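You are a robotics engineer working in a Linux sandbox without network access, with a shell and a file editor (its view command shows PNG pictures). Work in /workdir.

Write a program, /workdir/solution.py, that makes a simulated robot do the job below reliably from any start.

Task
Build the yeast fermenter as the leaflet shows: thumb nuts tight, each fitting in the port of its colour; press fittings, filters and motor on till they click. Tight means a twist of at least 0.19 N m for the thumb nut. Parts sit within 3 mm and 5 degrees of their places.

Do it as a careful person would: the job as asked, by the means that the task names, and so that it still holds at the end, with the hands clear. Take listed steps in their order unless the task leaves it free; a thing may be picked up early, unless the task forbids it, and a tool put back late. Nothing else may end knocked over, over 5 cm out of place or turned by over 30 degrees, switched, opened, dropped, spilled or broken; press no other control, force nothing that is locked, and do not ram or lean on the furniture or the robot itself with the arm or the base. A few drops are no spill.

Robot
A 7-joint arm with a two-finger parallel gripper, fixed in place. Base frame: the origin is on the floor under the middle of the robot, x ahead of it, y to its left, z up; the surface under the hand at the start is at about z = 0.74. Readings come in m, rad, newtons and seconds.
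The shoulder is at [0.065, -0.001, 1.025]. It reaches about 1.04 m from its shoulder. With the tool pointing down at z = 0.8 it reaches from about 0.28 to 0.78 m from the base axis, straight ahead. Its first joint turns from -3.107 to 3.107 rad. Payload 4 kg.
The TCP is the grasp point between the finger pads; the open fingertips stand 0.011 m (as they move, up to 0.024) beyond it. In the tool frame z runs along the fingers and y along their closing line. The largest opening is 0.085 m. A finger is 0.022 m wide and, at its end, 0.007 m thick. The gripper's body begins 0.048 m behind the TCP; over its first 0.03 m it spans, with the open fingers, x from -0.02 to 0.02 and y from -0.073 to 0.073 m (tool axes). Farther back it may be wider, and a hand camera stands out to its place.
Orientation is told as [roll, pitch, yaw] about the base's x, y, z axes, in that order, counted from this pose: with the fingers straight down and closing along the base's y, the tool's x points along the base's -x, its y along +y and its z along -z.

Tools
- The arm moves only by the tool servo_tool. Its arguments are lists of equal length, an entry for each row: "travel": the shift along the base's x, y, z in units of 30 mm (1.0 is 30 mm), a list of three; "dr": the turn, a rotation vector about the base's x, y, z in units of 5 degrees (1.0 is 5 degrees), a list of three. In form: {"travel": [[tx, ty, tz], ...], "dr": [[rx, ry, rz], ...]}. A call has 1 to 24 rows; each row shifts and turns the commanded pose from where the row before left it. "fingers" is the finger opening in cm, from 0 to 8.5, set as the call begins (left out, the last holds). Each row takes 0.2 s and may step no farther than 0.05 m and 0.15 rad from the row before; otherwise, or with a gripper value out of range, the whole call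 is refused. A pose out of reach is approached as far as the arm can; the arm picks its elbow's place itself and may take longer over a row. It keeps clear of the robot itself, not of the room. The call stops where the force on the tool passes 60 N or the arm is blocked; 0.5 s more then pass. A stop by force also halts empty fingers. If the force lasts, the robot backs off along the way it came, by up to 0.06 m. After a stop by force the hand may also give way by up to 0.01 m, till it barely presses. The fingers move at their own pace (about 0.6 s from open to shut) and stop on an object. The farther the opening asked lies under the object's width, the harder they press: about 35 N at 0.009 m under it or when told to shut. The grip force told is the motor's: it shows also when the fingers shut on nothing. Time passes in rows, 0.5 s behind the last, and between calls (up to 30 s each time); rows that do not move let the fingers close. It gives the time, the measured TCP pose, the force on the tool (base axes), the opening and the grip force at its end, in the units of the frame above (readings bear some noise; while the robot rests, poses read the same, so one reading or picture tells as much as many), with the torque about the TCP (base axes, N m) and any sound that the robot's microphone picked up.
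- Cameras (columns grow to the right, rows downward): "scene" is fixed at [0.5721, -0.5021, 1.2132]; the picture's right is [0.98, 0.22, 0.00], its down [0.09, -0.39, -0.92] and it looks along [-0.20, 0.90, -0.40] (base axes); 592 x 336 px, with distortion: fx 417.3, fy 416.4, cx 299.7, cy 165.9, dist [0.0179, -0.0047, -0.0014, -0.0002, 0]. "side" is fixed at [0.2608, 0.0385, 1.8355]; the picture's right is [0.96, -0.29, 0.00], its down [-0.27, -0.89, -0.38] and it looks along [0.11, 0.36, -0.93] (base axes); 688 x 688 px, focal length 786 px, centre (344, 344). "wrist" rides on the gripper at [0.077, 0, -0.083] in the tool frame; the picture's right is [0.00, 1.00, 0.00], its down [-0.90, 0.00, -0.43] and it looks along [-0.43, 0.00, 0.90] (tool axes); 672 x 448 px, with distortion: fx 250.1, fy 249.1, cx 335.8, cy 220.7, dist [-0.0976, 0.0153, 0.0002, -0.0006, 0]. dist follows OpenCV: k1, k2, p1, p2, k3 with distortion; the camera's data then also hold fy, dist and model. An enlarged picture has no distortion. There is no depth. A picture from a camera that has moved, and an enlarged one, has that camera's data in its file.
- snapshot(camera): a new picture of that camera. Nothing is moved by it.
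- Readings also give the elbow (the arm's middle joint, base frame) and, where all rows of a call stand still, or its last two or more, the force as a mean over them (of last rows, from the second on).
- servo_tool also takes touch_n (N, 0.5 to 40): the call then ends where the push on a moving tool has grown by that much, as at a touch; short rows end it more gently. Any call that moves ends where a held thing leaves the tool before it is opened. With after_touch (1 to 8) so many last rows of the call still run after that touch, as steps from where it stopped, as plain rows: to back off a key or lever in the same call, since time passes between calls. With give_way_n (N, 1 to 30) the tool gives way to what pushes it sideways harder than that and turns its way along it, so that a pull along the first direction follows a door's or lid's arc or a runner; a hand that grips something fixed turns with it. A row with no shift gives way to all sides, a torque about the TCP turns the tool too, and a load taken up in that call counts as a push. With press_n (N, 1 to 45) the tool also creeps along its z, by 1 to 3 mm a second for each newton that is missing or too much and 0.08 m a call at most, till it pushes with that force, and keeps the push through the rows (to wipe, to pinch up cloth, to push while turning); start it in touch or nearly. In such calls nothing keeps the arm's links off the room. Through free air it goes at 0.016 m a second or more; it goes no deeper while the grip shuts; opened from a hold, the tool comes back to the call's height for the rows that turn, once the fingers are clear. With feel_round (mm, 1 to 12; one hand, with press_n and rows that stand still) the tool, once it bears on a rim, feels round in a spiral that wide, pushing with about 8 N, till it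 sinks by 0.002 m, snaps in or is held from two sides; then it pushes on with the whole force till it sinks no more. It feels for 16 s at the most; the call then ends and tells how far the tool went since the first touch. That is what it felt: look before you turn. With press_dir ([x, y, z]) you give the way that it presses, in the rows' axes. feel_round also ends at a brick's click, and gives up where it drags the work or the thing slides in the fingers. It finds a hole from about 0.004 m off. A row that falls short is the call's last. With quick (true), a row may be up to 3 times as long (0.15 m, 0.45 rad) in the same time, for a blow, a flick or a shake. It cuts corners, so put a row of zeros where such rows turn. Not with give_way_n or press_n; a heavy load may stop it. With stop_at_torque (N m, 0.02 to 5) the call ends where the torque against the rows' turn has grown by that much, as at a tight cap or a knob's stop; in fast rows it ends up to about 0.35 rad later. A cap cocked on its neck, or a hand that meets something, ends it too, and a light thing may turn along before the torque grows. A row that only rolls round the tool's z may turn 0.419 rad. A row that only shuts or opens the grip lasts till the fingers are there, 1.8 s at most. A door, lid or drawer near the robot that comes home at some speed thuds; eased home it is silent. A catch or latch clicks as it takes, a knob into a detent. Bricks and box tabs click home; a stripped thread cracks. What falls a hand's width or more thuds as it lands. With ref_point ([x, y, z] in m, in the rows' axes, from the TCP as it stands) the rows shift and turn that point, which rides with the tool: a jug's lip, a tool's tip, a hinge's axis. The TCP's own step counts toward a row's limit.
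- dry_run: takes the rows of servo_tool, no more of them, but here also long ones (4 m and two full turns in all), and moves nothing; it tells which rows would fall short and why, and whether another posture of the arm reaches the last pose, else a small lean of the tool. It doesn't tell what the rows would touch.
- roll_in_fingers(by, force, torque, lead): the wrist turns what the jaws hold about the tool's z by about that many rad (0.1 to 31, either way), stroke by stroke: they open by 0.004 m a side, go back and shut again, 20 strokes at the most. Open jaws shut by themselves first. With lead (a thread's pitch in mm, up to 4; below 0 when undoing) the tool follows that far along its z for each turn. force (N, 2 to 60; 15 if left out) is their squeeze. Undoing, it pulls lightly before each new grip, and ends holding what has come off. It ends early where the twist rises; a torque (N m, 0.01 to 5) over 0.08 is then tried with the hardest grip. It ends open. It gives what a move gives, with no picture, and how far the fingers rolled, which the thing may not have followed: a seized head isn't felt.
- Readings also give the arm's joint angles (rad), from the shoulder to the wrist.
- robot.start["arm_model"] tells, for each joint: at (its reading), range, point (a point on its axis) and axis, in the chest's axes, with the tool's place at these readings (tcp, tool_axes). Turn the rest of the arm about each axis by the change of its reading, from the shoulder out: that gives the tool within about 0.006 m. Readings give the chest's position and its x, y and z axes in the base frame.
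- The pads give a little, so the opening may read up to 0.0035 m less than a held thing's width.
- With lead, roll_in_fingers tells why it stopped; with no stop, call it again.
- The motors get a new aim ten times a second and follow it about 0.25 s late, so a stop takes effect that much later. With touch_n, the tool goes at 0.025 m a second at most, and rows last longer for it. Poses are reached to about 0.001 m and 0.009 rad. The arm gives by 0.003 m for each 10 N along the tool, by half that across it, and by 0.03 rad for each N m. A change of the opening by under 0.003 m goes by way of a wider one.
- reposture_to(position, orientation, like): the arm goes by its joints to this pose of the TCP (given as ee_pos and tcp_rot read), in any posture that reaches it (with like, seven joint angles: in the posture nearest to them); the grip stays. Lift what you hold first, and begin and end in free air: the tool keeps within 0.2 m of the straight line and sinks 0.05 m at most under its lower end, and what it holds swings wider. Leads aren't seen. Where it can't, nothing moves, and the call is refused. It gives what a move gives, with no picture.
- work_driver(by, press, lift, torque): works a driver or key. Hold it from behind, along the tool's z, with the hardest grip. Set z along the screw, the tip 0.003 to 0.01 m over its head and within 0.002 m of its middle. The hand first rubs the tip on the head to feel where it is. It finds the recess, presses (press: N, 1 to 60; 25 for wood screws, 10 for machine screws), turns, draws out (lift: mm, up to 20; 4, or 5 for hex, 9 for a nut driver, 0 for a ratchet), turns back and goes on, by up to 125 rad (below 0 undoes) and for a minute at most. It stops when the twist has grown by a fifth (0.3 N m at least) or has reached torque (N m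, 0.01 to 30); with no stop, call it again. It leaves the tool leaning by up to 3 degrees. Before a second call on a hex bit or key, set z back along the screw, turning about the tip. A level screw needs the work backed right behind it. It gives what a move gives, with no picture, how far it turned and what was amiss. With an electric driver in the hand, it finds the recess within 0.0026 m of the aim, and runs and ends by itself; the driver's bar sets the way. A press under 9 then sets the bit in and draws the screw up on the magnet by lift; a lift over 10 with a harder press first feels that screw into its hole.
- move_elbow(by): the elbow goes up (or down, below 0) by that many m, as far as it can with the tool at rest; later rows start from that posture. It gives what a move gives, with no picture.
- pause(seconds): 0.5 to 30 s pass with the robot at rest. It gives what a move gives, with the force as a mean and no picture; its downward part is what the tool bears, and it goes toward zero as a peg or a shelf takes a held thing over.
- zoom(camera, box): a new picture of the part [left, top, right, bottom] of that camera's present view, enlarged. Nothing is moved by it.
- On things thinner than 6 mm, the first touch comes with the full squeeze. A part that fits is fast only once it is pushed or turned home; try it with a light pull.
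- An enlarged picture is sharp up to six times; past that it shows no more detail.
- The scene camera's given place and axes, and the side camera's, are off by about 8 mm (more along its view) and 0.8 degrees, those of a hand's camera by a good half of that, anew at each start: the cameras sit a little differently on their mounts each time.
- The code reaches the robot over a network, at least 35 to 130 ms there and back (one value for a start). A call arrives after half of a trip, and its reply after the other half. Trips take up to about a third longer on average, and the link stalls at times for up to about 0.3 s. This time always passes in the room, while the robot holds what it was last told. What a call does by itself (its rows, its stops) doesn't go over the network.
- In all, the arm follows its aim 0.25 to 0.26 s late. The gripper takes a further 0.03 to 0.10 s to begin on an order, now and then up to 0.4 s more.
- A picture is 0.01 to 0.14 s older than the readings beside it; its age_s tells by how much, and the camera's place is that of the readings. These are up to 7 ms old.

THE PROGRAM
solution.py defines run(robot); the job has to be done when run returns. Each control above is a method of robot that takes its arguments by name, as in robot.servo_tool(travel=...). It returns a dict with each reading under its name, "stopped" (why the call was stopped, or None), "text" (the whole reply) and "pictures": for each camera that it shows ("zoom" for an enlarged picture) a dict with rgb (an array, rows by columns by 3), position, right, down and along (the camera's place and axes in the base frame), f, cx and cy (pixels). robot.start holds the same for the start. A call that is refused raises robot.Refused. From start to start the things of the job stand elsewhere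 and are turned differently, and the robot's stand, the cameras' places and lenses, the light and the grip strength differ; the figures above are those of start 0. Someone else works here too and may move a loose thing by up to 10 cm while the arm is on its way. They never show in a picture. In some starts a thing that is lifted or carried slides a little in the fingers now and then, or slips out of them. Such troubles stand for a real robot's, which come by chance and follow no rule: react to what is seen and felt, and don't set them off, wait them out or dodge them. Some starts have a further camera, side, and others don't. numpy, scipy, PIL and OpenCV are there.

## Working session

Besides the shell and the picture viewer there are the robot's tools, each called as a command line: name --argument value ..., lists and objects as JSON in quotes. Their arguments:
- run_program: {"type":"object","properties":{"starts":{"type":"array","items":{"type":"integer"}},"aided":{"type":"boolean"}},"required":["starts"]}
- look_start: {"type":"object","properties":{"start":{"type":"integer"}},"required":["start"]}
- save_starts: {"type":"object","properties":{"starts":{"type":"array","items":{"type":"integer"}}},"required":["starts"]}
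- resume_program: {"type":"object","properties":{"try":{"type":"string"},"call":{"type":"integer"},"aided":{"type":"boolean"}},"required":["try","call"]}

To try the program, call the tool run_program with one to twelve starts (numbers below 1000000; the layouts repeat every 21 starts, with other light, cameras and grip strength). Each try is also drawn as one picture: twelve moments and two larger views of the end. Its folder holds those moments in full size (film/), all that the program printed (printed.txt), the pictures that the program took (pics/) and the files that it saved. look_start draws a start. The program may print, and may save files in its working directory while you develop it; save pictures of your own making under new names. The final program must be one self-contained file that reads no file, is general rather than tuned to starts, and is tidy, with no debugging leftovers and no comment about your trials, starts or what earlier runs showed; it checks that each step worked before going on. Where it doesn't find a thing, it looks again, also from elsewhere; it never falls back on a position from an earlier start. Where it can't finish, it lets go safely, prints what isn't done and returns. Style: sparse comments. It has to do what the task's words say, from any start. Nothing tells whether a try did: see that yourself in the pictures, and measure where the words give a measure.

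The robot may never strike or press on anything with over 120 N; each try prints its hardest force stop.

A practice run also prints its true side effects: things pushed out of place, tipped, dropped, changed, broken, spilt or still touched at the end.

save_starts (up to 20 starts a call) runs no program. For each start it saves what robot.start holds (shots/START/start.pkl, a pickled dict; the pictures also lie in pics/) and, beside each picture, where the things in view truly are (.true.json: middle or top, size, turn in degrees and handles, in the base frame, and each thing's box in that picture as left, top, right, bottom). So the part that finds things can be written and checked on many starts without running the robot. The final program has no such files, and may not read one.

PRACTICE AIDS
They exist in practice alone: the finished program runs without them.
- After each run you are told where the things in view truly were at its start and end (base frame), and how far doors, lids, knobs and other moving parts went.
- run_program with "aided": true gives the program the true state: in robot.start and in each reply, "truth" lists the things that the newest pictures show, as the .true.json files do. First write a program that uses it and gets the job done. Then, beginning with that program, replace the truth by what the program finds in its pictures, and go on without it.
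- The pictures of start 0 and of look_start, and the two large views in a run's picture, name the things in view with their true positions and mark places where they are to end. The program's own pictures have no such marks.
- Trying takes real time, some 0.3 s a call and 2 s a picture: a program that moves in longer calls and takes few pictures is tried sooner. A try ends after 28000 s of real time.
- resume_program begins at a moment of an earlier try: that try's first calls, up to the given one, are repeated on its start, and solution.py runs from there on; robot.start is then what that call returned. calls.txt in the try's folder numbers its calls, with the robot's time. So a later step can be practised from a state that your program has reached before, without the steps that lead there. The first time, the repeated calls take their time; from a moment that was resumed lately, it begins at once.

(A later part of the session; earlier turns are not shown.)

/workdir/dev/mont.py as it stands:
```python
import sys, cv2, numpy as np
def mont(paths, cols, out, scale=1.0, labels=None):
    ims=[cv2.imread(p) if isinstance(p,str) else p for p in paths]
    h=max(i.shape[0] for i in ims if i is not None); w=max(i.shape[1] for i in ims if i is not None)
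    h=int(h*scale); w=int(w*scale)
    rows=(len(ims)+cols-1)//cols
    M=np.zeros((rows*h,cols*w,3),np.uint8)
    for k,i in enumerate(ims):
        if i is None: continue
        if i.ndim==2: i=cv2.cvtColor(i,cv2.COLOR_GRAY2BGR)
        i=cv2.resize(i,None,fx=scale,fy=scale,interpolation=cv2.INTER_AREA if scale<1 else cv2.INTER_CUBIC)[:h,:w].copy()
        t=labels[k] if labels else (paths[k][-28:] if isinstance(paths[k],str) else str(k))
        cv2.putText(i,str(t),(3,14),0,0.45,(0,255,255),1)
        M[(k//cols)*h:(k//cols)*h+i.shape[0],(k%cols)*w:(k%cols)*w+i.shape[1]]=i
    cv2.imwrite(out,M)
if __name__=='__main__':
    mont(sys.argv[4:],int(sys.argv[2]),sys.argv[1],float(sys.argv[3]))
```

View /workdir/dev/m1.png

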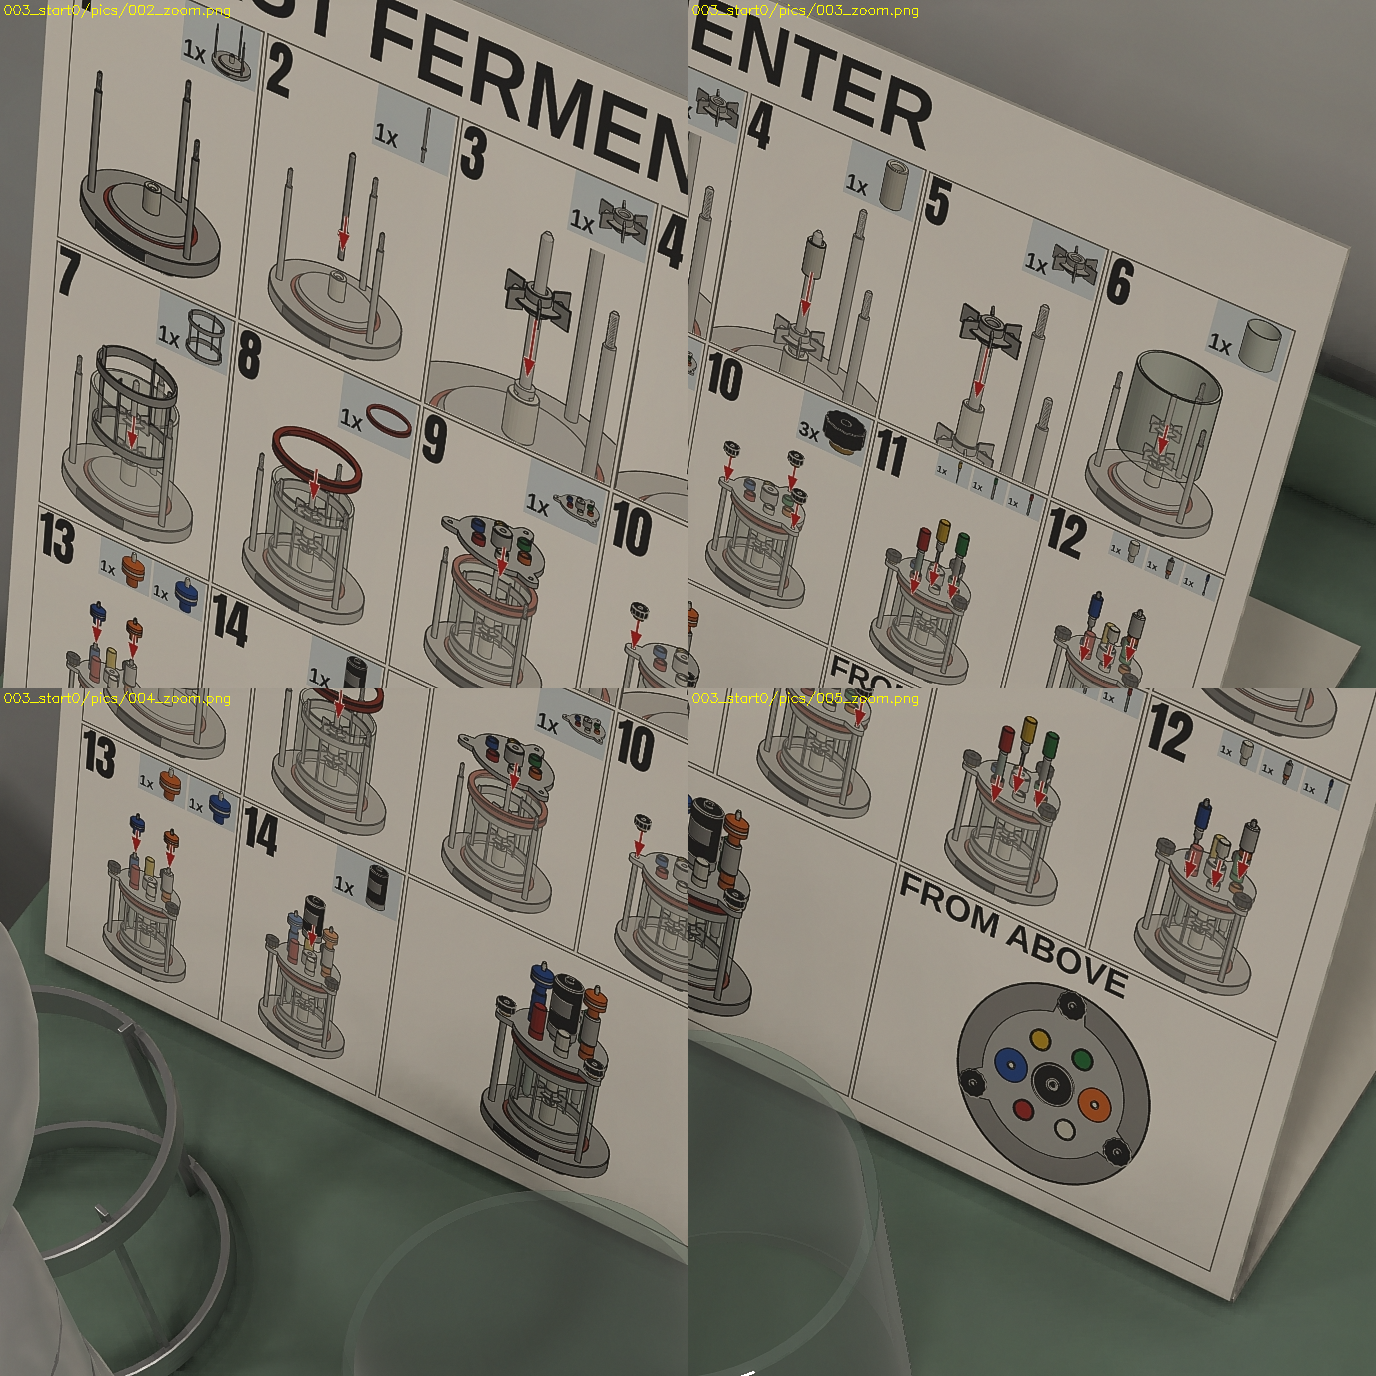

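View /workdir/dev/m2.png

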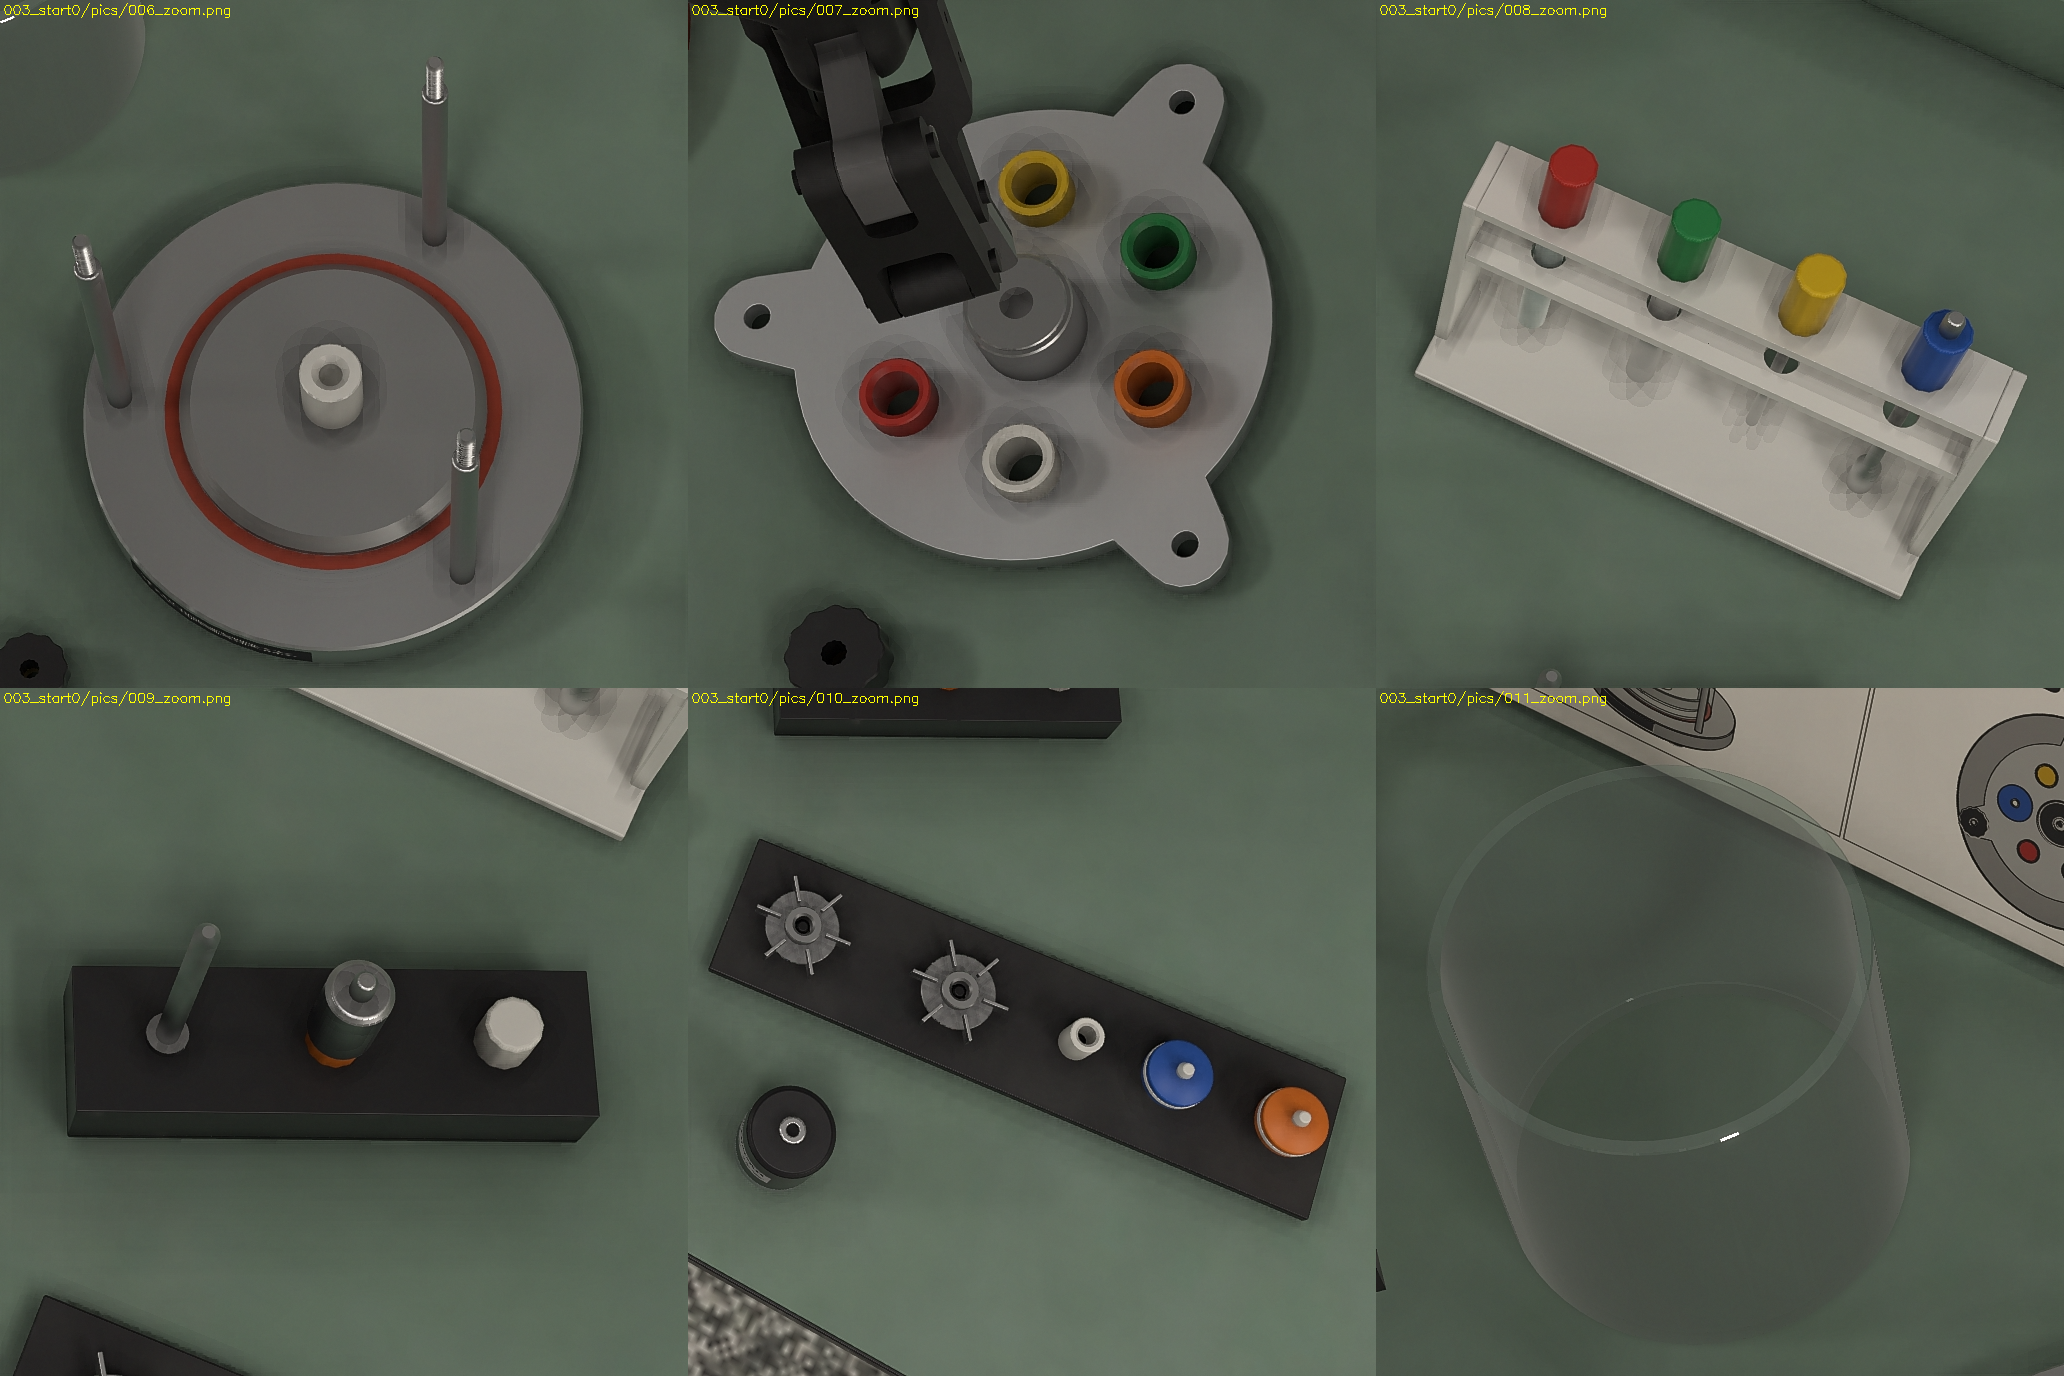

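View /workdir/dev/m3.png

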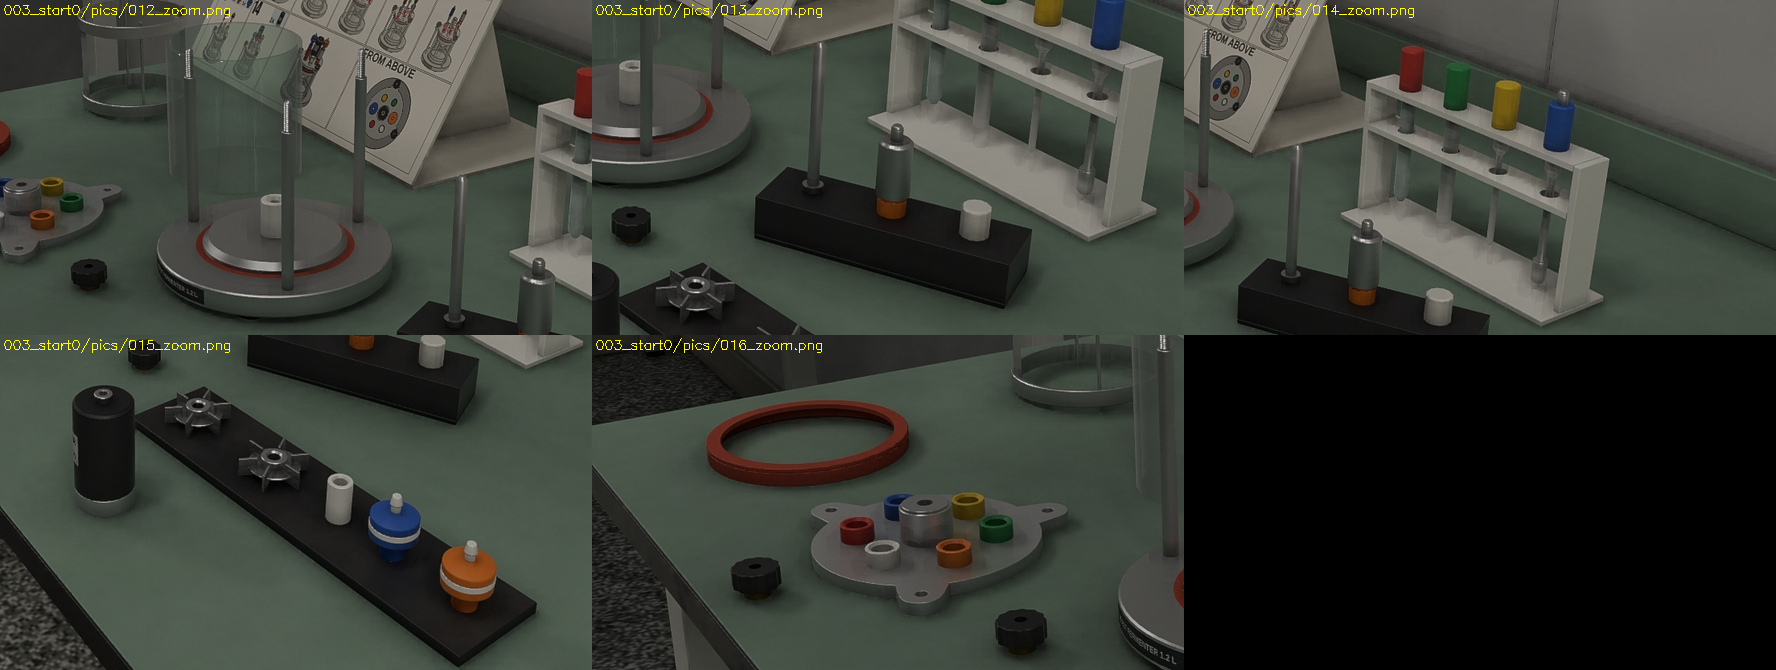

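View /workdir/runs/003_start0/film.png

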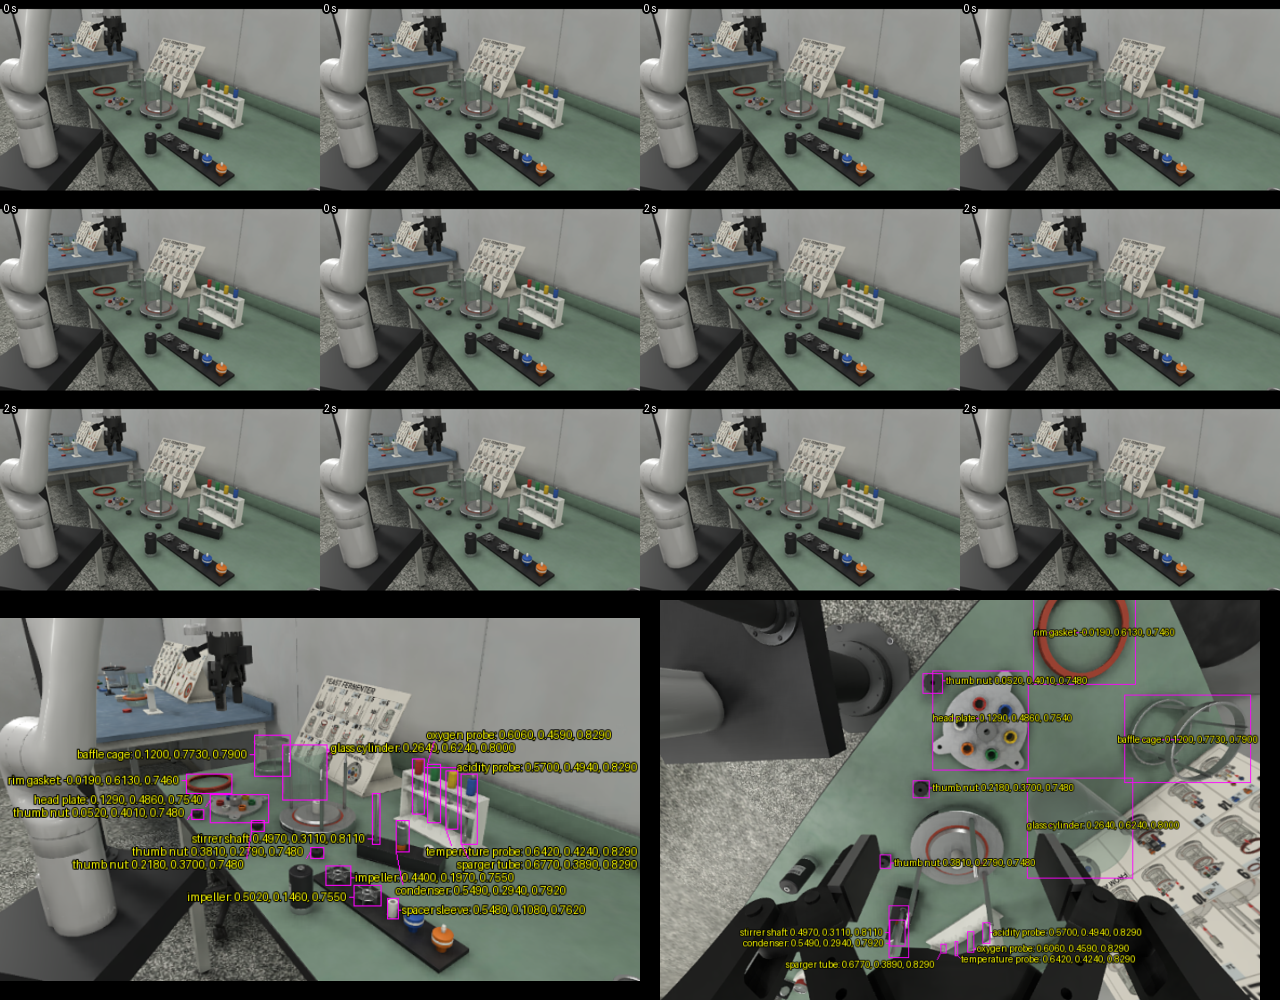

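```bash
cd /workdir; cat runs/003_start0/pics/001_zoom.json; echo; cat runs/003_start0/pics/012_zoom.json; echo; python3 - <<'E'
import pickle,numpy as np
np.set_printoptions(precision=4,suppress=True,linewidth=200)
for s in range(0,24):
    st=pickle.load(open(f'shots/{s}/start.pkl','rb'))
    p=st['pictures']['wrist']; sc=st['pictures']['scene']
    print(s, st['joint angles'], p['position']-st['ee_pos'], p['along'], p['f'],p['cx'],p['cy'],p['rgb'].shape, '|', sc['position'],sc['along'],sc['f'])
E
pip list 2>/dev/null | head -40; free -g
```

```text
{"position": [0.2608, 0.0385, 1.8355], "right": [0.9576, -0.288, 0.0], "down": [-0.2665, -0.8862, -0.3789], "along": [0.1091, 0.3628, -0.9254], "f": 1864.5, "cx": 555.1, "cy": 816.1, "age_s": 0.103}
{"position": [0.5721, -0.5021, 1.2132], "right": [0.9759, 0.2183, 0.0], "down": [0.0863, -0.3858, -0.9185], "along": [-0.2005, 0.8964, -0.3953], "f": 1394.0, "cx": 294.9, "cy": 186.8, "age_s": 0.091}
0 [1.326, 0.351, -0.072, 1.517, 0.024, 1.274, 1.74] [-0.0775  0.0005  0.0839] [ 0.4309  0.001  -0.9023] 250.1 335.8 220.7 (448, 672, 3) | [ 0.5721 -0.5021  1.2132] [-0.2005  0.8964 -0.3953] 417.3
1 [0.038, 0.218, 0.487, 1.424, -0.101, 1.524, -2.698] [-0.077  -0.0007  0.0839] [ 0.4309  0.0011 -0.9024] 250.1 335.8 220.7 (448, 672, 3) | [-0.069   0.8994  1.1968] [ 0.5807 -0.7294 -0.3615] 408.6
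2 [1.148, 0.234, -0.026, 1.491, 0.005, 1.419, 1.967] [-0.0775  0.0006  0.0845] [ 0.4296  0.0006 -0.9031] 250.1 335.8 220.7 (448, 672, 3) | [ 0.5812 -0.5529  1.2007] [-0.1987  0.8983 -0.3918] 416.0
3 [0.644, 0.414, -0.147, 1.449, 0.061, 1.285, 2.347] [-0.0768 -0.0008  0.084 ] [ 0.43    0.0001 -0.9028] 250.1 335.8 220.7 (448, 672, 3) | [-0.5834  0.7757  1.1732] [ 0.8714 -0.3148 -0.3761] 368.9
4 [1.108, 0.077, 0.0, 1.58, 0.0, 1.484, 2.035] [-0.0771  0.0008  0.0839] [ 0.4301  0.0009 -0.9028] 250.1 335.8 220.7 (448, 672, 3) | [-0.5099  0.387   1.2541] [ 0.9022  0.0329 -0.4301] 379.1
5 [2.185, -0.778, 1.443, 1.592, 0.773, 1.644, 2.421] [-0.0762 -0.0005  0.0838] [ 0.4324 -0.     -0.9016] 250.1 335.8 220.7 (448, 672, 3) | [-0.2797 -1.0825  1.3271] [ 0.5386  0.7563 -0.3714] 451.6
6 [1.553, 0.15, -0.007, 1.614, 0.002, 1.377, 1.58] [-0.077   0.0006  0.0836] [ 0.4292 -0.0008 -0.9032] 250.1 335.8 220.7 (448, 672, 3) | [ 0.5137 -0.5694  1.2834] [-0.1307  0.8934 -0.4298] 451.6
7 [-1.11, 0.3, 0.026, 1.501, -0.009, 1.34, -2.005] [-0.0768 -0.001   0.0842] [ 0.4307  0.0003 -0.9025] 250.1 335.8 220.7 (448, 672, 3) | [-0.5387 -0.6199  1.2641] [ 0.8319  0.2167 -0.5108] 363.5
8 [0.326, 0.449, -0.375, 1.206, 0.161, 1.515, 2.464] [-0.0763 -0.0009  0.0839] [ 0.4296  0.0003 -0.9031] 250.1 335.8 220.7 (448, 672, 3) | [-0.3926  1.0552  1.3178] [ 0.6522 -0.6744 -0.3462] 451.6
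9 [-0.564, 0.452, 0.284, 1.185, -0.124, 1.52, -2.314] [-0.0775 -0.0002  0.0839] [ 0.4297  0.0012 -0.903 ] 250.1 335.8 220.7 (448, 672, 3) | [-0.4403 -0.9251  1.4249] [ 0.5968  0.6899 -0.4098] 451.6
10 [-0.689, 0.559, -1.14, 1.407, 0.504, 1.491, 2.712] [-0.0764 -0.0002  0.0838] [ 0.4309 -0.0006 -0.9025] 250.1 335.8 220.7 (448, 672, 3) | [-0.5408  0.56    1.2465] [ 0.8942 -0.0591 -0.4438] 353.5
11 [1.246, 0.307, -0.017, 1.407, 0.005, 1.428, 1.88] [-0.0761 -0.0001  0.0837] [ 0.4308 -0.0002 -0.9025] 250.1 335.8 220.7 (448, 672, 3) | [-0.4573  0.599   1.289 ] [ 0.836  -0.207  -0.5082] 379.9
12 [0.283, 0.171, 0.607, 1.522, -0.098, 1.48, -2.813] [-0.0776 -0.0005  0.0839] [ 0.4309  0.0015 -0.9024] 250.1 335.8 220.7 (448, 672, 3) | [0.1837 1.0105 1.2217] [ 0.2977 -0.8621 -0.4101] 376.0
13 [1.468, 0.131, -0.031, 1.541, 0.003, 1.47, 1.642] [-0.0761 -0.0006  0.0818] [ 0.4288 -0.0001 -0.9034] 250.1 335.8 220.7 (448, 672, 3) | [-0.5699  0.6725  1.1818] [ 0.9043 -0.2347 -0.3565] 401.1
14 [-0.005, 0.239, 0.471, 1.574, -0.11, 1.354, -2.653] [-0.0776  0.0005  0.0842] [ 0.4319  0.0019 -0.9019] 250.1 335.8 220.7 (448, 672, 3) | [-0.0639 -0.7303  1.3267] [ 0.5273  0.6821 -0.5066] 406.5
15 [0.623, 0.443, -0.096, 1.21, 0.04, 1.491, 2.429] [-0.0768 -0.0004  0.084 ] [ 0.431  -0.0009 -0.9023] 250.1 335.8 220.7 (448, 672, 3) | [-0.1754 -0.6709  1.2099] [ 0.621   0.6873 -0.3768] 436.6
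16 [1.178, 0.323, -0.023, 1.403, 0.007, 1.417, 1.941] [-0.0772  0.0005  0.0836] [ 0.4297 -0.0013 -0.903 ] 250.1 335.8 220.7 (448, 672, 3) | [ 0.9567 -0.8293  1.2635] [-0.3725  0.8659 -0.3339] 451.6
17 [1.243, 0.3, -0.007, 1.365, 0.002, 1.477, 1.892] [-0.0759  0.      0.0838] [ 0.4306 -0.0001 -0.9025] 250.1 335.8 220.7 (448, 672, 3) | [ 0.5658 -0.4373  1.2082] [-0.1582  0.8961 -0.4148] 402.6
18 [-0.201, 0.222, 0.377, 1.428, -0.082, 1.506, -2.567] [-0.0765 -0.0008  0.084 ] [ 0.4303 -0.0012 -0.9027] 250.1 335.8 220.7 (448, 672, 3) | [-0.0183 -1.0671  1.4535] [ 0.3437  0.807  -0.4802] 451.6
19 [-0.393, 0.623, -0.953, 1.388, 0.506, 1.386, 2.581] [-0.076  -0.0003  0.0839] [ 0.4302 -0.0003 -0.9027] 250.1 335.8 220.7 (448, 672, 3) | [ 0.4307 -0.6247  1.218 ] [-0.0467  0.922  -0.3844] 451.6
20 [1.227, 0.093, 0.002, 1.574, 0.0, 1.475, 1.916] [-0.0779 -0.0004  0.0832] [ 0.4294 -0.0015 -0.9031] 250.1 335.8 220.7 (448, 672, 3) | [-0.5873  0.7447  1.0921] [ 0.9256 -0.2649 -0.2704] 434.4
21 [0.719, 0.452, -0.002, 1.203, 0.0, 1.487, 2.421] [-0.0775  0.0005  0.0839] [ 0.4303 -0.0002 -0.9027] 250.1 335.8 220.7 (448, 672, 3) | [-0.4089  1.0087  1.1172] [ 0.7703 -0.5517 -0.3197] 388.1
22 [-0.815, 0.73, -1.648, 1.517, 0.731, 1.662, 2.365] [-0.0768  0.0009  0.0838] [ 0.4298 -0.0001 -0.9029] 250.1 335.8 220.7 (448, 672, 3) | [-0.185   0.7983  1.2502] [ 0.6632 -0.617  -0.4237] 434.2
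23 [0.342, 0.476, 0.607, 1.408, -0.272, 1.339, -2.866] [-0.0773 -0.0003  0.0837] [ 0.431   0.0007 -0.9023] 250.1 335.8 220.7 (448, 672, 3) | [-0.5342  0.6368  1.1917] [ 0.9011 -0.2433 -0.3589] 413.4
               total        used        free      shared  buff/cache   available
Mem:               3           0           3           0           0           3
Swap:              0           0           0
```

```bash
cd /workdir; cat > solution.py <<'E'
import numpy as np, pickle, time
from scipy.spatial.transform import Rotation as Rot
np.set_printoptions(precision=4,suppress=True,linewidth=200)
R0=np.diag([-1.,1,-1])
def rot(r): return Rot.from_euler('xyz',r['tcp_rot']).as_matrix()@R0
def want(yaw,pitch=0): return Rot.from_euler('z',yaw).as_matrix()@Rot.from_euler('y',pitch).as_matrix()@R0
def run(robot):
    S={'r':robot.start}
    log=[]
    def go(p,R,**k):
        r=S['r']; d=np.array(p)-r['ee_pos']; w=Rot.from_matrix(R@rot(r).T).as_rotvec()
        n=int(max(1,np.ceil(np.linalg.norm(d)/0.04),np.ceil(np.linalg.norm(w)/0.13)))
        n=min(n,24)
        t=time.time()
        r=robot.servo_tool(travel=[list(d/n/0.03)]*n,dr=[list(w/n/np.radians(5))]*n,**k)
        S['r']=r
        print('go',np.array(p),'err',(np.array(r['ee_pos'])-p)*1000,Rot.from_matrix(rot(r)@R.T).as_rotvec(),r['stopped'],r['time_s'],r['joint angles'],list(r.get('pictures',{})),round(time.time()-t,2))
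        return r
    def shot(tag):
        t=time.time()
        r=robot.snapshot(camera='wrist'); p=r['pictures']['wrist']
        r0=S['r']
        print('snap',list(r),round(time.time()-t,2)) if not log else None
        print('   cam in tool',rot(r0).T@(p['position']-r0['ee_pos']),rot(r0).T@p['along'],rot(r0).T@p['right'], r.get('ee_pos'))
        log.append((tag,{k:v for k,v in r0.items() if k!='pictures'},p))
        return p
    def zoom(tag,p,X,half):
        d=np.array(X)-p['position']; z=d@p['along']; x=d@p['right']/z; y=d@p['down']/z
        r2=x*x+y*y; k=1+p['dist'][0]*r2+p['dist'][1]*r2*r2
        u=p['cx']+p['f']*x*k; v=p['cy']+p['f']*y*k; h=half*p['f']/z
        box=[max(0,int(u-h*1.5)),max(0,int(v-h)),min(672,int(u+h*1.5)),min(448,int(v+h))]
        t=time.time()
        r=robot.zoom(camera='wrist',box=box); q=r['pictures']['zoom']
        print('   zoom',box,q['f'],q['cx'],q['cy'],q['along'],round(time.time()-t,2))
        log.append((tag,{k:v for k,v in S['r'].items() if k!='pictures'},q))
    H=np.array([0.129,0.486,0.755])
    r=go([0.1446,0.4366,0.98],want(0)); print(r['text'])
    r=robot.pause(seconds=1); S['r']=r; print(r['text'])
    for yaw,z,off,pitch in [(0,0.87,0.04,0),(-0.8,0.87,0.04,0),(-1.6,0.87,0.04,0),(-1.6,0.95,0.06,0),(-2.4,0.95,0.06,0),(-3.2,0.93,0.06,0),(-4.0,0.87,0.04,0),(-4.0,0.87,0.09,0),(-3.2,0.92,0.10,0.3),(-1.6,0.90,0.10,0.3),(-1.6,0.90,0.0,-0.3)]:
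        R=want(yaw,pitch); p=np.array([H[0],H[1],z])-want(yaw)[:,0]*off
        go(p,R); go(p,R)
        c=shot('plate'); zoom('platez',c,H,0.085)
    pickle.dump(log,open('log.pkl','wb'))
E
```

```text
(no output)
```

run_program --starts '[0]'

```text
start 0: the program ran to its end; ended at 39 s after 46 calls; force stops 0; side effects: none; picture: runs/004_start0/film.png
truly, at the start (base frame, m): stirrer shaft middle [0.497, 0.311, 0.811], turned -17.0 degrees; impeller middle [0.44, 0.197, 0.755], turned -40.0 degrees; impeller middle [0.502, 0.146, 0.755], turned -40.0 degrees; spacer sleeve middle [0.548, 0.108, 0.762], turned -40.0 degrees; glass cylinder middle [0.264, 0.624, 0.8], turned 78.0 degrees; baffle cage middle [0.12, 0.773, 0.79], turned -152.0 degrees; rim gasket middle [-0.019, 0.613, 0.746], turned 8.0 degrees; head plate middle [0.129, 0.486, 0.754], turned -45.0 degrees; thumb nut middle [0.381, 0.279, 0.748], turned 121.0 degrees; thumb nut middle [0.218, 0.37, 0.748], turned -42.0 degrees; thumb nut middle [0.052, 0.401, 0.748], turned -41.0 degrees; acidity probe middle [0.57, 0.494, 0.829], turned -44.0 degrees; oxygen probe middle [0.606, 0.459, 0.829], turned -44.0 degrees; temperature probe middle [0.642, 0.424, 0.829], turned -44.0 degrees; sparger tube middle [0.677, 0.389, 0.829], turned -44.0 degrees; condenser middle [0.549, 0.294, 0.792], turned -17.0 degrees
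truly, at the end (base frame, m): stirrer shaft middle [0.497, 0.311, 0.811], turned -17.0 degrees; impeller middle [0.44, 0.197, 0.755], turned -40.0 degrees; impeller middle [0.502, 0.146, 0.755], turned -40.0 degrees; spacer sleeve middle [0.548, 0.108, 0.762], turned -40.0 degrees; glass cylinder middle [0.264, 0.624, 0.8], turned 78.0 degrees; baffle cage middle [0.12, 0.773, 0.79], turned -152.0 degrees; rim gasket middle [-0.019, 0.613, 0.746], turned 8.0 degrees; head plate middle [0.129, 0.486, 0.754], turned -45.0 degrees; thumb nut middle [0.381, 0.279, 0.748], turned 121.0 degrees; thumb nut middle [0.218, 0.37, 0.748], turned -42.0 degrees; thumb nut middle [0.052, 0.401, 0.748], turned -41.0 degrees; acidity probe middle [0.57, 0.494, 0.829], turned -44.0 degrees; oxygen probe middle [0.606, 0.459, 0.829], turned -44.0 degrees; temperature probe middle [0.642, 0.424, 0.829], turned -44.0 degrees; sparger tube middle [0.677, 0.389, 0.829], turned -44.0 degrees; condenser middle [0.549, 0.294, 0.792], turned -17.0 degrees
n tool [ 0.076  -0.0001 -0.0837] [-0.4295  0.0007  0.9031] [ 0.0006  1.     -0.0004] None
   zoom [203, 34, 467, 210] 578.3 337.3 472.7 [-0.4244  0.0229 -0.9052] 1.14
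go [0.1029 0.5163 0.87  ] err [-0.8543 -0.2721 -0.2   ] [ 0.0002  0.0028 -0.0002] None 22.9 [1.721, 0.679, 0.391, 1.52, -0.293, 1.0, -2.107] [] 1.81
go [0.1029 0.5163 0.87  ] err [ 0.2457 -0.0721  0.4   ] [0.0017 0.0041 0.0018] None 23.7 [1.717, 0.677, 0.391, 1.522, -0.291, 1.0, -2.103] [] 1.55
   cam in tool [ 0.0761  0.0002 -0.0835] [-0.4294 -0.0001  0.9031] [0.0014 1.     0.0009] None
   zoom [171, 44, 499, 262] 465.8 337.0 365.4 [-0.2849  0.326  -0.9015] 1.26
go [0.0702 0.5541 0.87  ] err [ 0.3279 -0.3122 -1.1   ] [ 0.0018 -0.0051 -0.0002] None 25.1 [1.768, 0.75, 0.391, 1.377, -0.295, 1.068, -2.19] [] 1.88
go [0.0702 0.5541 0.87  ] err [ 0.3279 -0.5122  0.5   ] [ 0.001   0.0035 -0.0022] None 25.9 [1.761, 0.749, 0.386, 1.375, -0.3, 1.073, -2.183] [] 1.45
   cam in tool [ 0.0759  0.0002 -0.0838] [-0.4305  0.0008  0.9026] [0.0029 0.9999 0.0006] None
   zoom [151, 0, 518, 205] 401.6 337.4 435.0 [-0.2843  0.3267 -0.9013] 1.46
go [0.0292 0.4918 0.92  ] err [-1.0705  1.1626  1.    ] [0.0068 0.0016 0.0029] None 28.8 [2.234, 0.674, 0.719, 1.504, -0.14, 1.129, -1.623] [] 3.46
go [0.0292 0.4918 0.92  ] err [ 0.6295 -0.2374 -0.8   ] [-0.0039 -0.0018 -0.0004] None 29.6 [2.229, 0.679, 0.716, 1.503, -0.14, 1.136, -1.621] [] 1.74
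   cam in tool [ 0.0763 -0.0002 -0.084 ] [-0.4297  0.0003  0.903 ] [0.0019 1.     0.0006] None
   zoom [211, 52, 459, 217] 627.8 337.6 457.1 [-0.1417  0.0043 -0.9899] 1.18
go [0.1261 0.386  0.9   ] err [-0.48    0.0574 -0.6   ] [ 0.0061  0.0017 -0.0004] None 35.4 [2.403, 0.717, 1.614, 2.238, -1.157, 1.028, 1.374] [] 7.85
go [0.1261 0.386  0.9   ] err [0.42   0.5574 0.4   ] [-0.003  -0.0009 -0.0013] None 36.2 [2.403, 0.723, 1.618, 2.225, -1.143, 1.037, 1.356] [] 2.18
   cam in tool [ 0.0775 -0.0006 -0.0836] [-0.4313  0.0024  0.9022] [ 0.0016  1.     -0.0018] None
   zoom [201, 41, 469, 220] 573.1 337.3 449.4 [-0.0011 -0.1484 -0.9889] 1.39
go [0.129 0.486 0.9  ] err [ 0.4 -0.1 -0.2] [-0.0071 -0.0017  0.0006] None 38.0 [1.979, 1.08, 1.318, 1.236, -0.82, 1.745, 0.731] [] 2.35
go [0.129 0.486 0.9  ] err [-0.4 -0.4 -0.2] [ 0.0031  0.0037 -0.0002] None 38.9 [1.984, 1.075, 1.318, 1.251, -0.826, 1.735, 0.74] [] 1.1
   cam in tool [ 0.0769 -0.0006 -0.0839] [-0.4298  0.0024  0.9029] [ 0.0015  1.     -0.0017] None
   zoom [188, 47, 485, 244] 519.4 333.5 396.3 [-0.0203 -0.6748 -0.7376] 1.35
```

```bash
cd /workdir; cat runs/004_start0/printed.txt; ls runs/004_start0 runs/004_start0/pics; P=runs/004_start0/pics; python3 dev/mont.py dev/m1.png 3 1 $(ls $P/*zoom*.png | sed -n 1,6p) $(ls $P/*wrist*.png | sed -n 2,4p)
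```

```text
go [0.1446 0.4366 0.98  ] err [ 0.2 -0.1  0.2] [0. 0. 0.] None 0.8 [1.319, 0.384, -0.08, 1.599, 0.033, 1.161, 1.735] [] 1.14
time_s: 0.8
ee_pos: [0.1448, 0.4365, 0.9802]
tcp_rot: [0.0, 0.0, 0.0]
force: [0.1, 0.0, -0.2]
ft_torque: [-0.01, -0.03, -0.04]
grip_width: 0.0851
finger_force: 0.1
joint angles: [1.319, 0.384, -0.08, 1.599, 0.033, 1.161, 1.735]
elbow: [0.1034, 0.1502, 1.4161]
joints allow a turn about the tool's z of: [2.269, -2.269]
chest position: [0.0001, -0.0003, 1.0247]
chest axes: [[1.0, 0.0, 0.0], [0.0, 1.0, 0.0], [0.0, 0.0, 1.0]]
time_s: 2.4
ee_pos: [0.1448, 0.4362, 0.9804]
tcp_rot: [0.0, 0.0, 0.0]
force: [0.7, 0.4, -0.7]
mean force: [-0.15, -0.13, 0.13]
ft_torque: [0.02, 0.02, 0.02]
grip_width: 0.0851
finger_force: 0.0
joint angles: [1.319, 0.384, -0.08, 1.6, 0.031, 1.159, 1.735]
elbow: [0.1034, 0.1502, 1.4161]
chest position: [0.0001, -0.0003, 1.0247]
chest axes: [[1.0, 0.0, 0.0], [0.0, 1.0, 0.0], [0.0, 0.0, 1.0]]
go [0.169 0.486 0.87 ] err [-1.2 -0.7 -0.6] [0. 0. 0.] None 4.6 [1.311, 0.625, -0.061, 1.588, 0.045, 0.93, 1.754] [] 2.68
go [0.169 0.486 0.87 ] err [-0.4  0.5  0.1] [0. 0. 0.] None 6.2 [1.309, 0.625, -0.061, 1.581, 0.045, 0.935, 1.756] [] 2.11
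snap ['stopped', 'text', 'taken', 'pictures'] 2.04
   cam in tool [ 0.0773  0.0004 -0.0841] [-0.4309  0.0007  0.9024] [ 0.001   1.     -0.0002] None
   zoom [171, 46, 497, 263] 469.4 339.2 363.1 [ 0.4309  0.0007 -0.9024] 1.19
go [0.1569 0.4573 0.87  ] err [1.0317 0.4942 0.3   ] [ 0.0008  0.0035 -0.001 ] None 8.5 [1.454, 0.565, 0.148, 1.7, -0.106, 0.885, 1.079] [] 3.34
go [0.1569 0.4573 0.87  ] err [0.1317 0.1942 0.2   ] [ 0.0034 -0.0064 -0.001 ] None 9.3 [1.464, 0.564, 0.154, 1.705, -0.099, 0.878, 1.066] [] 1.48
   cam in tool [ 0.0776 -0.0001 -0.084 ] [-0.4313  0.0001  0.9022] [0.0012 1.     0.0005] None
   zoom [171, 45, 497, 263] 469.1 339.2 364.1 [ 0.306  -0.3065 -0.9013] 1.43
go [0.1278 0.446  0.87  ] err [-0.832   0.0829  0.3   ] [-0.0049  0.0021  0.003 ] None 11.5 [1.663, 0.55, 0.363, 1.759, -0.244, 0.881, 0.351] [] 2.91
go [0.1278 0.446  0.87  ] err [ 0.168  -0.5171 -0.6   ] [ 0.0041  0.0049 -0.001 ] None 12.3 [1.656, 0.546, 0.358, 1.77, -0.25, 0.867, 0.358] [] 1.96
   cam in tool [ 0.0772 -0.0008 -0.084 ] [-0.4299  0.0014  0.9029] [ 0.0027  1.0001 -0.0003] None
   zoom [173, 45, 500, 263] 467.6 333.6 363.8 [-0.0158 -0.4259 -0.9047] 1.41
go [0.1272 0.426  0.95  ] err [-0.048   0.8744  1.2   ] [ 0.002  -0.0001  0.    ] None 13.8 [1.682, 0.393, 0.379, 1.71, -0.162, 1.068, 0.29] [] 1.94
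go [0.1272 0.426  0.95  ] err [-0.148  -0.2256  0.    ] [-0.002   0.0001  0.    ] None 14.6 [1.682, 0.394, 0.377, 1.712, -0.162, 1.066, 0.29] [] 1.14
   cam in tool [ 0.0774 -0.0005 -0.0839] [-0.4294  0.0013  0.9031] [ 0.0019  1.     -0.0005] None
   zoom [213, 39, 459, 203] 622.8 334.7 492.2 [-0.0112 -0.4312 -0.9022] 1.17
go [0.0848 0.4455 0.95  ] err [ 0.5436 -0.4722 -0.7   ] [-0.0028  0.0001 -0.002 ] None 16.8 [1.663, 0.417, 0.216, 1.662, -0.099, 1.077, -0.679] [] 3.15
go [0.0848 0.4455 0.95  ] err [ 0.1436  0.4278 -0.9   ] [-0.0014  0.0015 -0.    ] None 17.6 [1.663, 0.419, 0.216, 1.658, -0.099, 1.077, -0.675] [] 1.53
   cam in tool [ 0.0765 -0.0007 -0.0839] [-0.4289  0.0024  0.9033] [ 0.0026  1.     -0.0014] None
   zoom [212, 38, 459, 203] 618.8 336.0 492.0 [-0.316  -0.2927 -0.9024] 1.11
go [0.0691 0.4895 0.93  ] err [-0.1023  0.5976  1.1   ] [-0.0003 -0.005  -0.0012] None 19.9 [1.693, 0.531, 0.218, 1.536, -0.117, 1.087, -1.51] [] 1.98
go [0.0691 0.4895 0.93  ] err [ 0.0977 -0.6024  0.    ] [-0.0003 -0.005   0.0028] None 20.7 [1.693, 0.529, 0.216, 1.541, -0.117, 1.084, -1.506] [] 1.0
   cam in tool [ 0.076  -0.0001 -0.0837] [-0.4295  0.0007  0.9031] [ 0.0006  1.     -0.0004] None
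   zoom [203, 34, 467, 210] 578.3 337.3 472.7 [-0.4244  0.0229 -0.9052] 1.14
go [0.1029 0.5163 0.87  ] err [-0.8543 -0.2721 -0.2   ] [ 0.0002  0.0028 -0.0002] None 22.9 [1.721, 0.679, 0.391, 1.52, -0.293, 1.0, -2.107] [] 1.81
go [0.1029 0.5163 0.87  ] err [ 0.2457 -0.0721  0.4   ] [0.0017 0.0041 0.0018] None 23.7 [1.717, 0.677, 0.391, 1.522, -0.291, 1.0, -2.103] [] 1.55
   cam in tool [ 0.0761  0.0002 -0.0835] [-0.4294 -0.0001  0.9031] [0.0014 1.     0.0009] None
   zoom [171, 44, 499, 262] 465.8 337.0 365.4 [-0.2849  0.326  -0.9015] 1.26
go [0.0702 0.5541 0.87  ] err [ 0.3279 -0.3122 -1.1   ] [ 0.0018 -0.0051 -0.0002] None 25.1 [1.768, 0.75, 0.391, 1.377, -0.295, 1.068, -2.19] [] 1.88
go [0.0702 0.5541 0.87  ] err [ 0.3279 -0.5122  0.5   ] [ 0.001   0.0035 -0.0022] None 25.9 [1.761, 0.749, 0.386, 1.375, -0.3, 1.073, -2.183] [] 1.45
   cam in tool [ 0.0759  0.0002 -0.0838] [-0.4305  0.0008  0.9026] [0.0029 0.9999 0.0006] None
   zoom [151, 0, 518, 205] 401.6 337.4 435.0 [-0.2843  0.3267 -0.9013] 1.46
go [0.0292 0.4918 0.92  ] err [-1.0705  1.1626  1.    ] [0.0068 0.0016 0.0029] None 28.8 [2.234, 0.674, 0.719, 1.504, -0.14, 1.129, -1.623] [] 3.46
go [0.0292 0.4918 0.92  ] err [ 0.6295 -0.2374 -0.8   ] [-0.0039 -0.0018 -0.0004] None 29.6 [2.229, 0.679, 0.716, 1.503, -0.14, 1.136, -1.621] [] 1.74
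   cam in tool [ 0.0763 -0.0002 -0.084 ] [-0.4297  0.0003  0.903 ] [0.0019 1.     0.0006] None
   zoom [211, 52, 459, 217] 627.8 337.6 457.1 [-0.1417  0.0043 -0.9899] 1.18
go [0.1261 0.386  0.9   ] err [-0.48    0.0574 -0.6   ] [ 0.0061  0.0017 -0.0004] None 35.4 [2.403, 0.717, 1.614, 2.238, -1.157, 1.028, 1.374] [] 7.85
go [0.1261 0.386  0.9   ] err [0.42   0.5574 0.4   ] [-0.003  -0.0009 -0.0013] None 36.2 [2.403, 0.723, 1.618, 2.225, -1.143, 1.037, 1.356] [] 2.18
   cam in tool [ 0.0775 -0.0006 -0.0836] [-0.4313  0.0024  0.9022] [ 0.0016  1.     -0.0018] None
   zoom [201, 41, 469, 220] 573.1 337.3 449.4 [-0.0011 -0.1484 -0.9889] 1.39
go [0.129 0.486 0.9  ] err [ 0.4 -0.1 -0.2] [-0.0071 -0.0017  0.0006] None 38.0 [1.979, 1.08, 1.318, 1.236, -0.82, 1.745, 0.731] [] 2.35
go [0.129 0.486 0.9  ] err [-0.4 -0.4 -0.2] [ 0.0031  0.0037 -0.0002] None 38.9 [1.984, 1.075, 1.318, 1.251, -0.826, 1.735, 0.74] [] 1.1
   cam in tool [ 0.0769 -0.0006 -0.0839] [-0.4298  0.0024  0.9029] [ 0.0015  1.     -0.0017] None
   zoom [188, 47, 485, 244] 519.4 333.5 396.3 [-0.0203 -0.6748 -0.7376] 1.35
runs/004_start0:
calls.txt
film
film.png
log.pkl
pics
printed.txt
solution.py

runs/004_start0/pics:
000_scene.json
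000_scene.png
000_side.json
000_side.png
000_wrist.json
000_wrist.png
006_wrist.json
006_wrist.png
007_zoom.json
007_zoom.png
010_wrist.json
010_wrist.png
011_zoom.json
011_zoom.png
015_wrist.json
015_wrist.png
016_zoom.json
016_zoom.png
019_wrist.json
019_wrist.png
020_zoom.json
020_zoom.png
024_wrist.json
024_wrist.png
025_zoom.json
025_zoom.png
028_wrist.json
028_wrist.png
029_zoom.json
029_zoom.png
033_wrist.json
033_wrist.png
034_zoom.json
034_zoom.png
037_wrist.json
037_wrist.png
038_zoom.json
038_zoom.png
042_wrist.json
042_wrist.png
043_zoom.json
043_zoom.png
047_wrist.json
047_wrist.png
048_zoom.json
048_zoom.png
051_wrist.json
051_wrist.png
052_zoom.json
052_zoom.png
```

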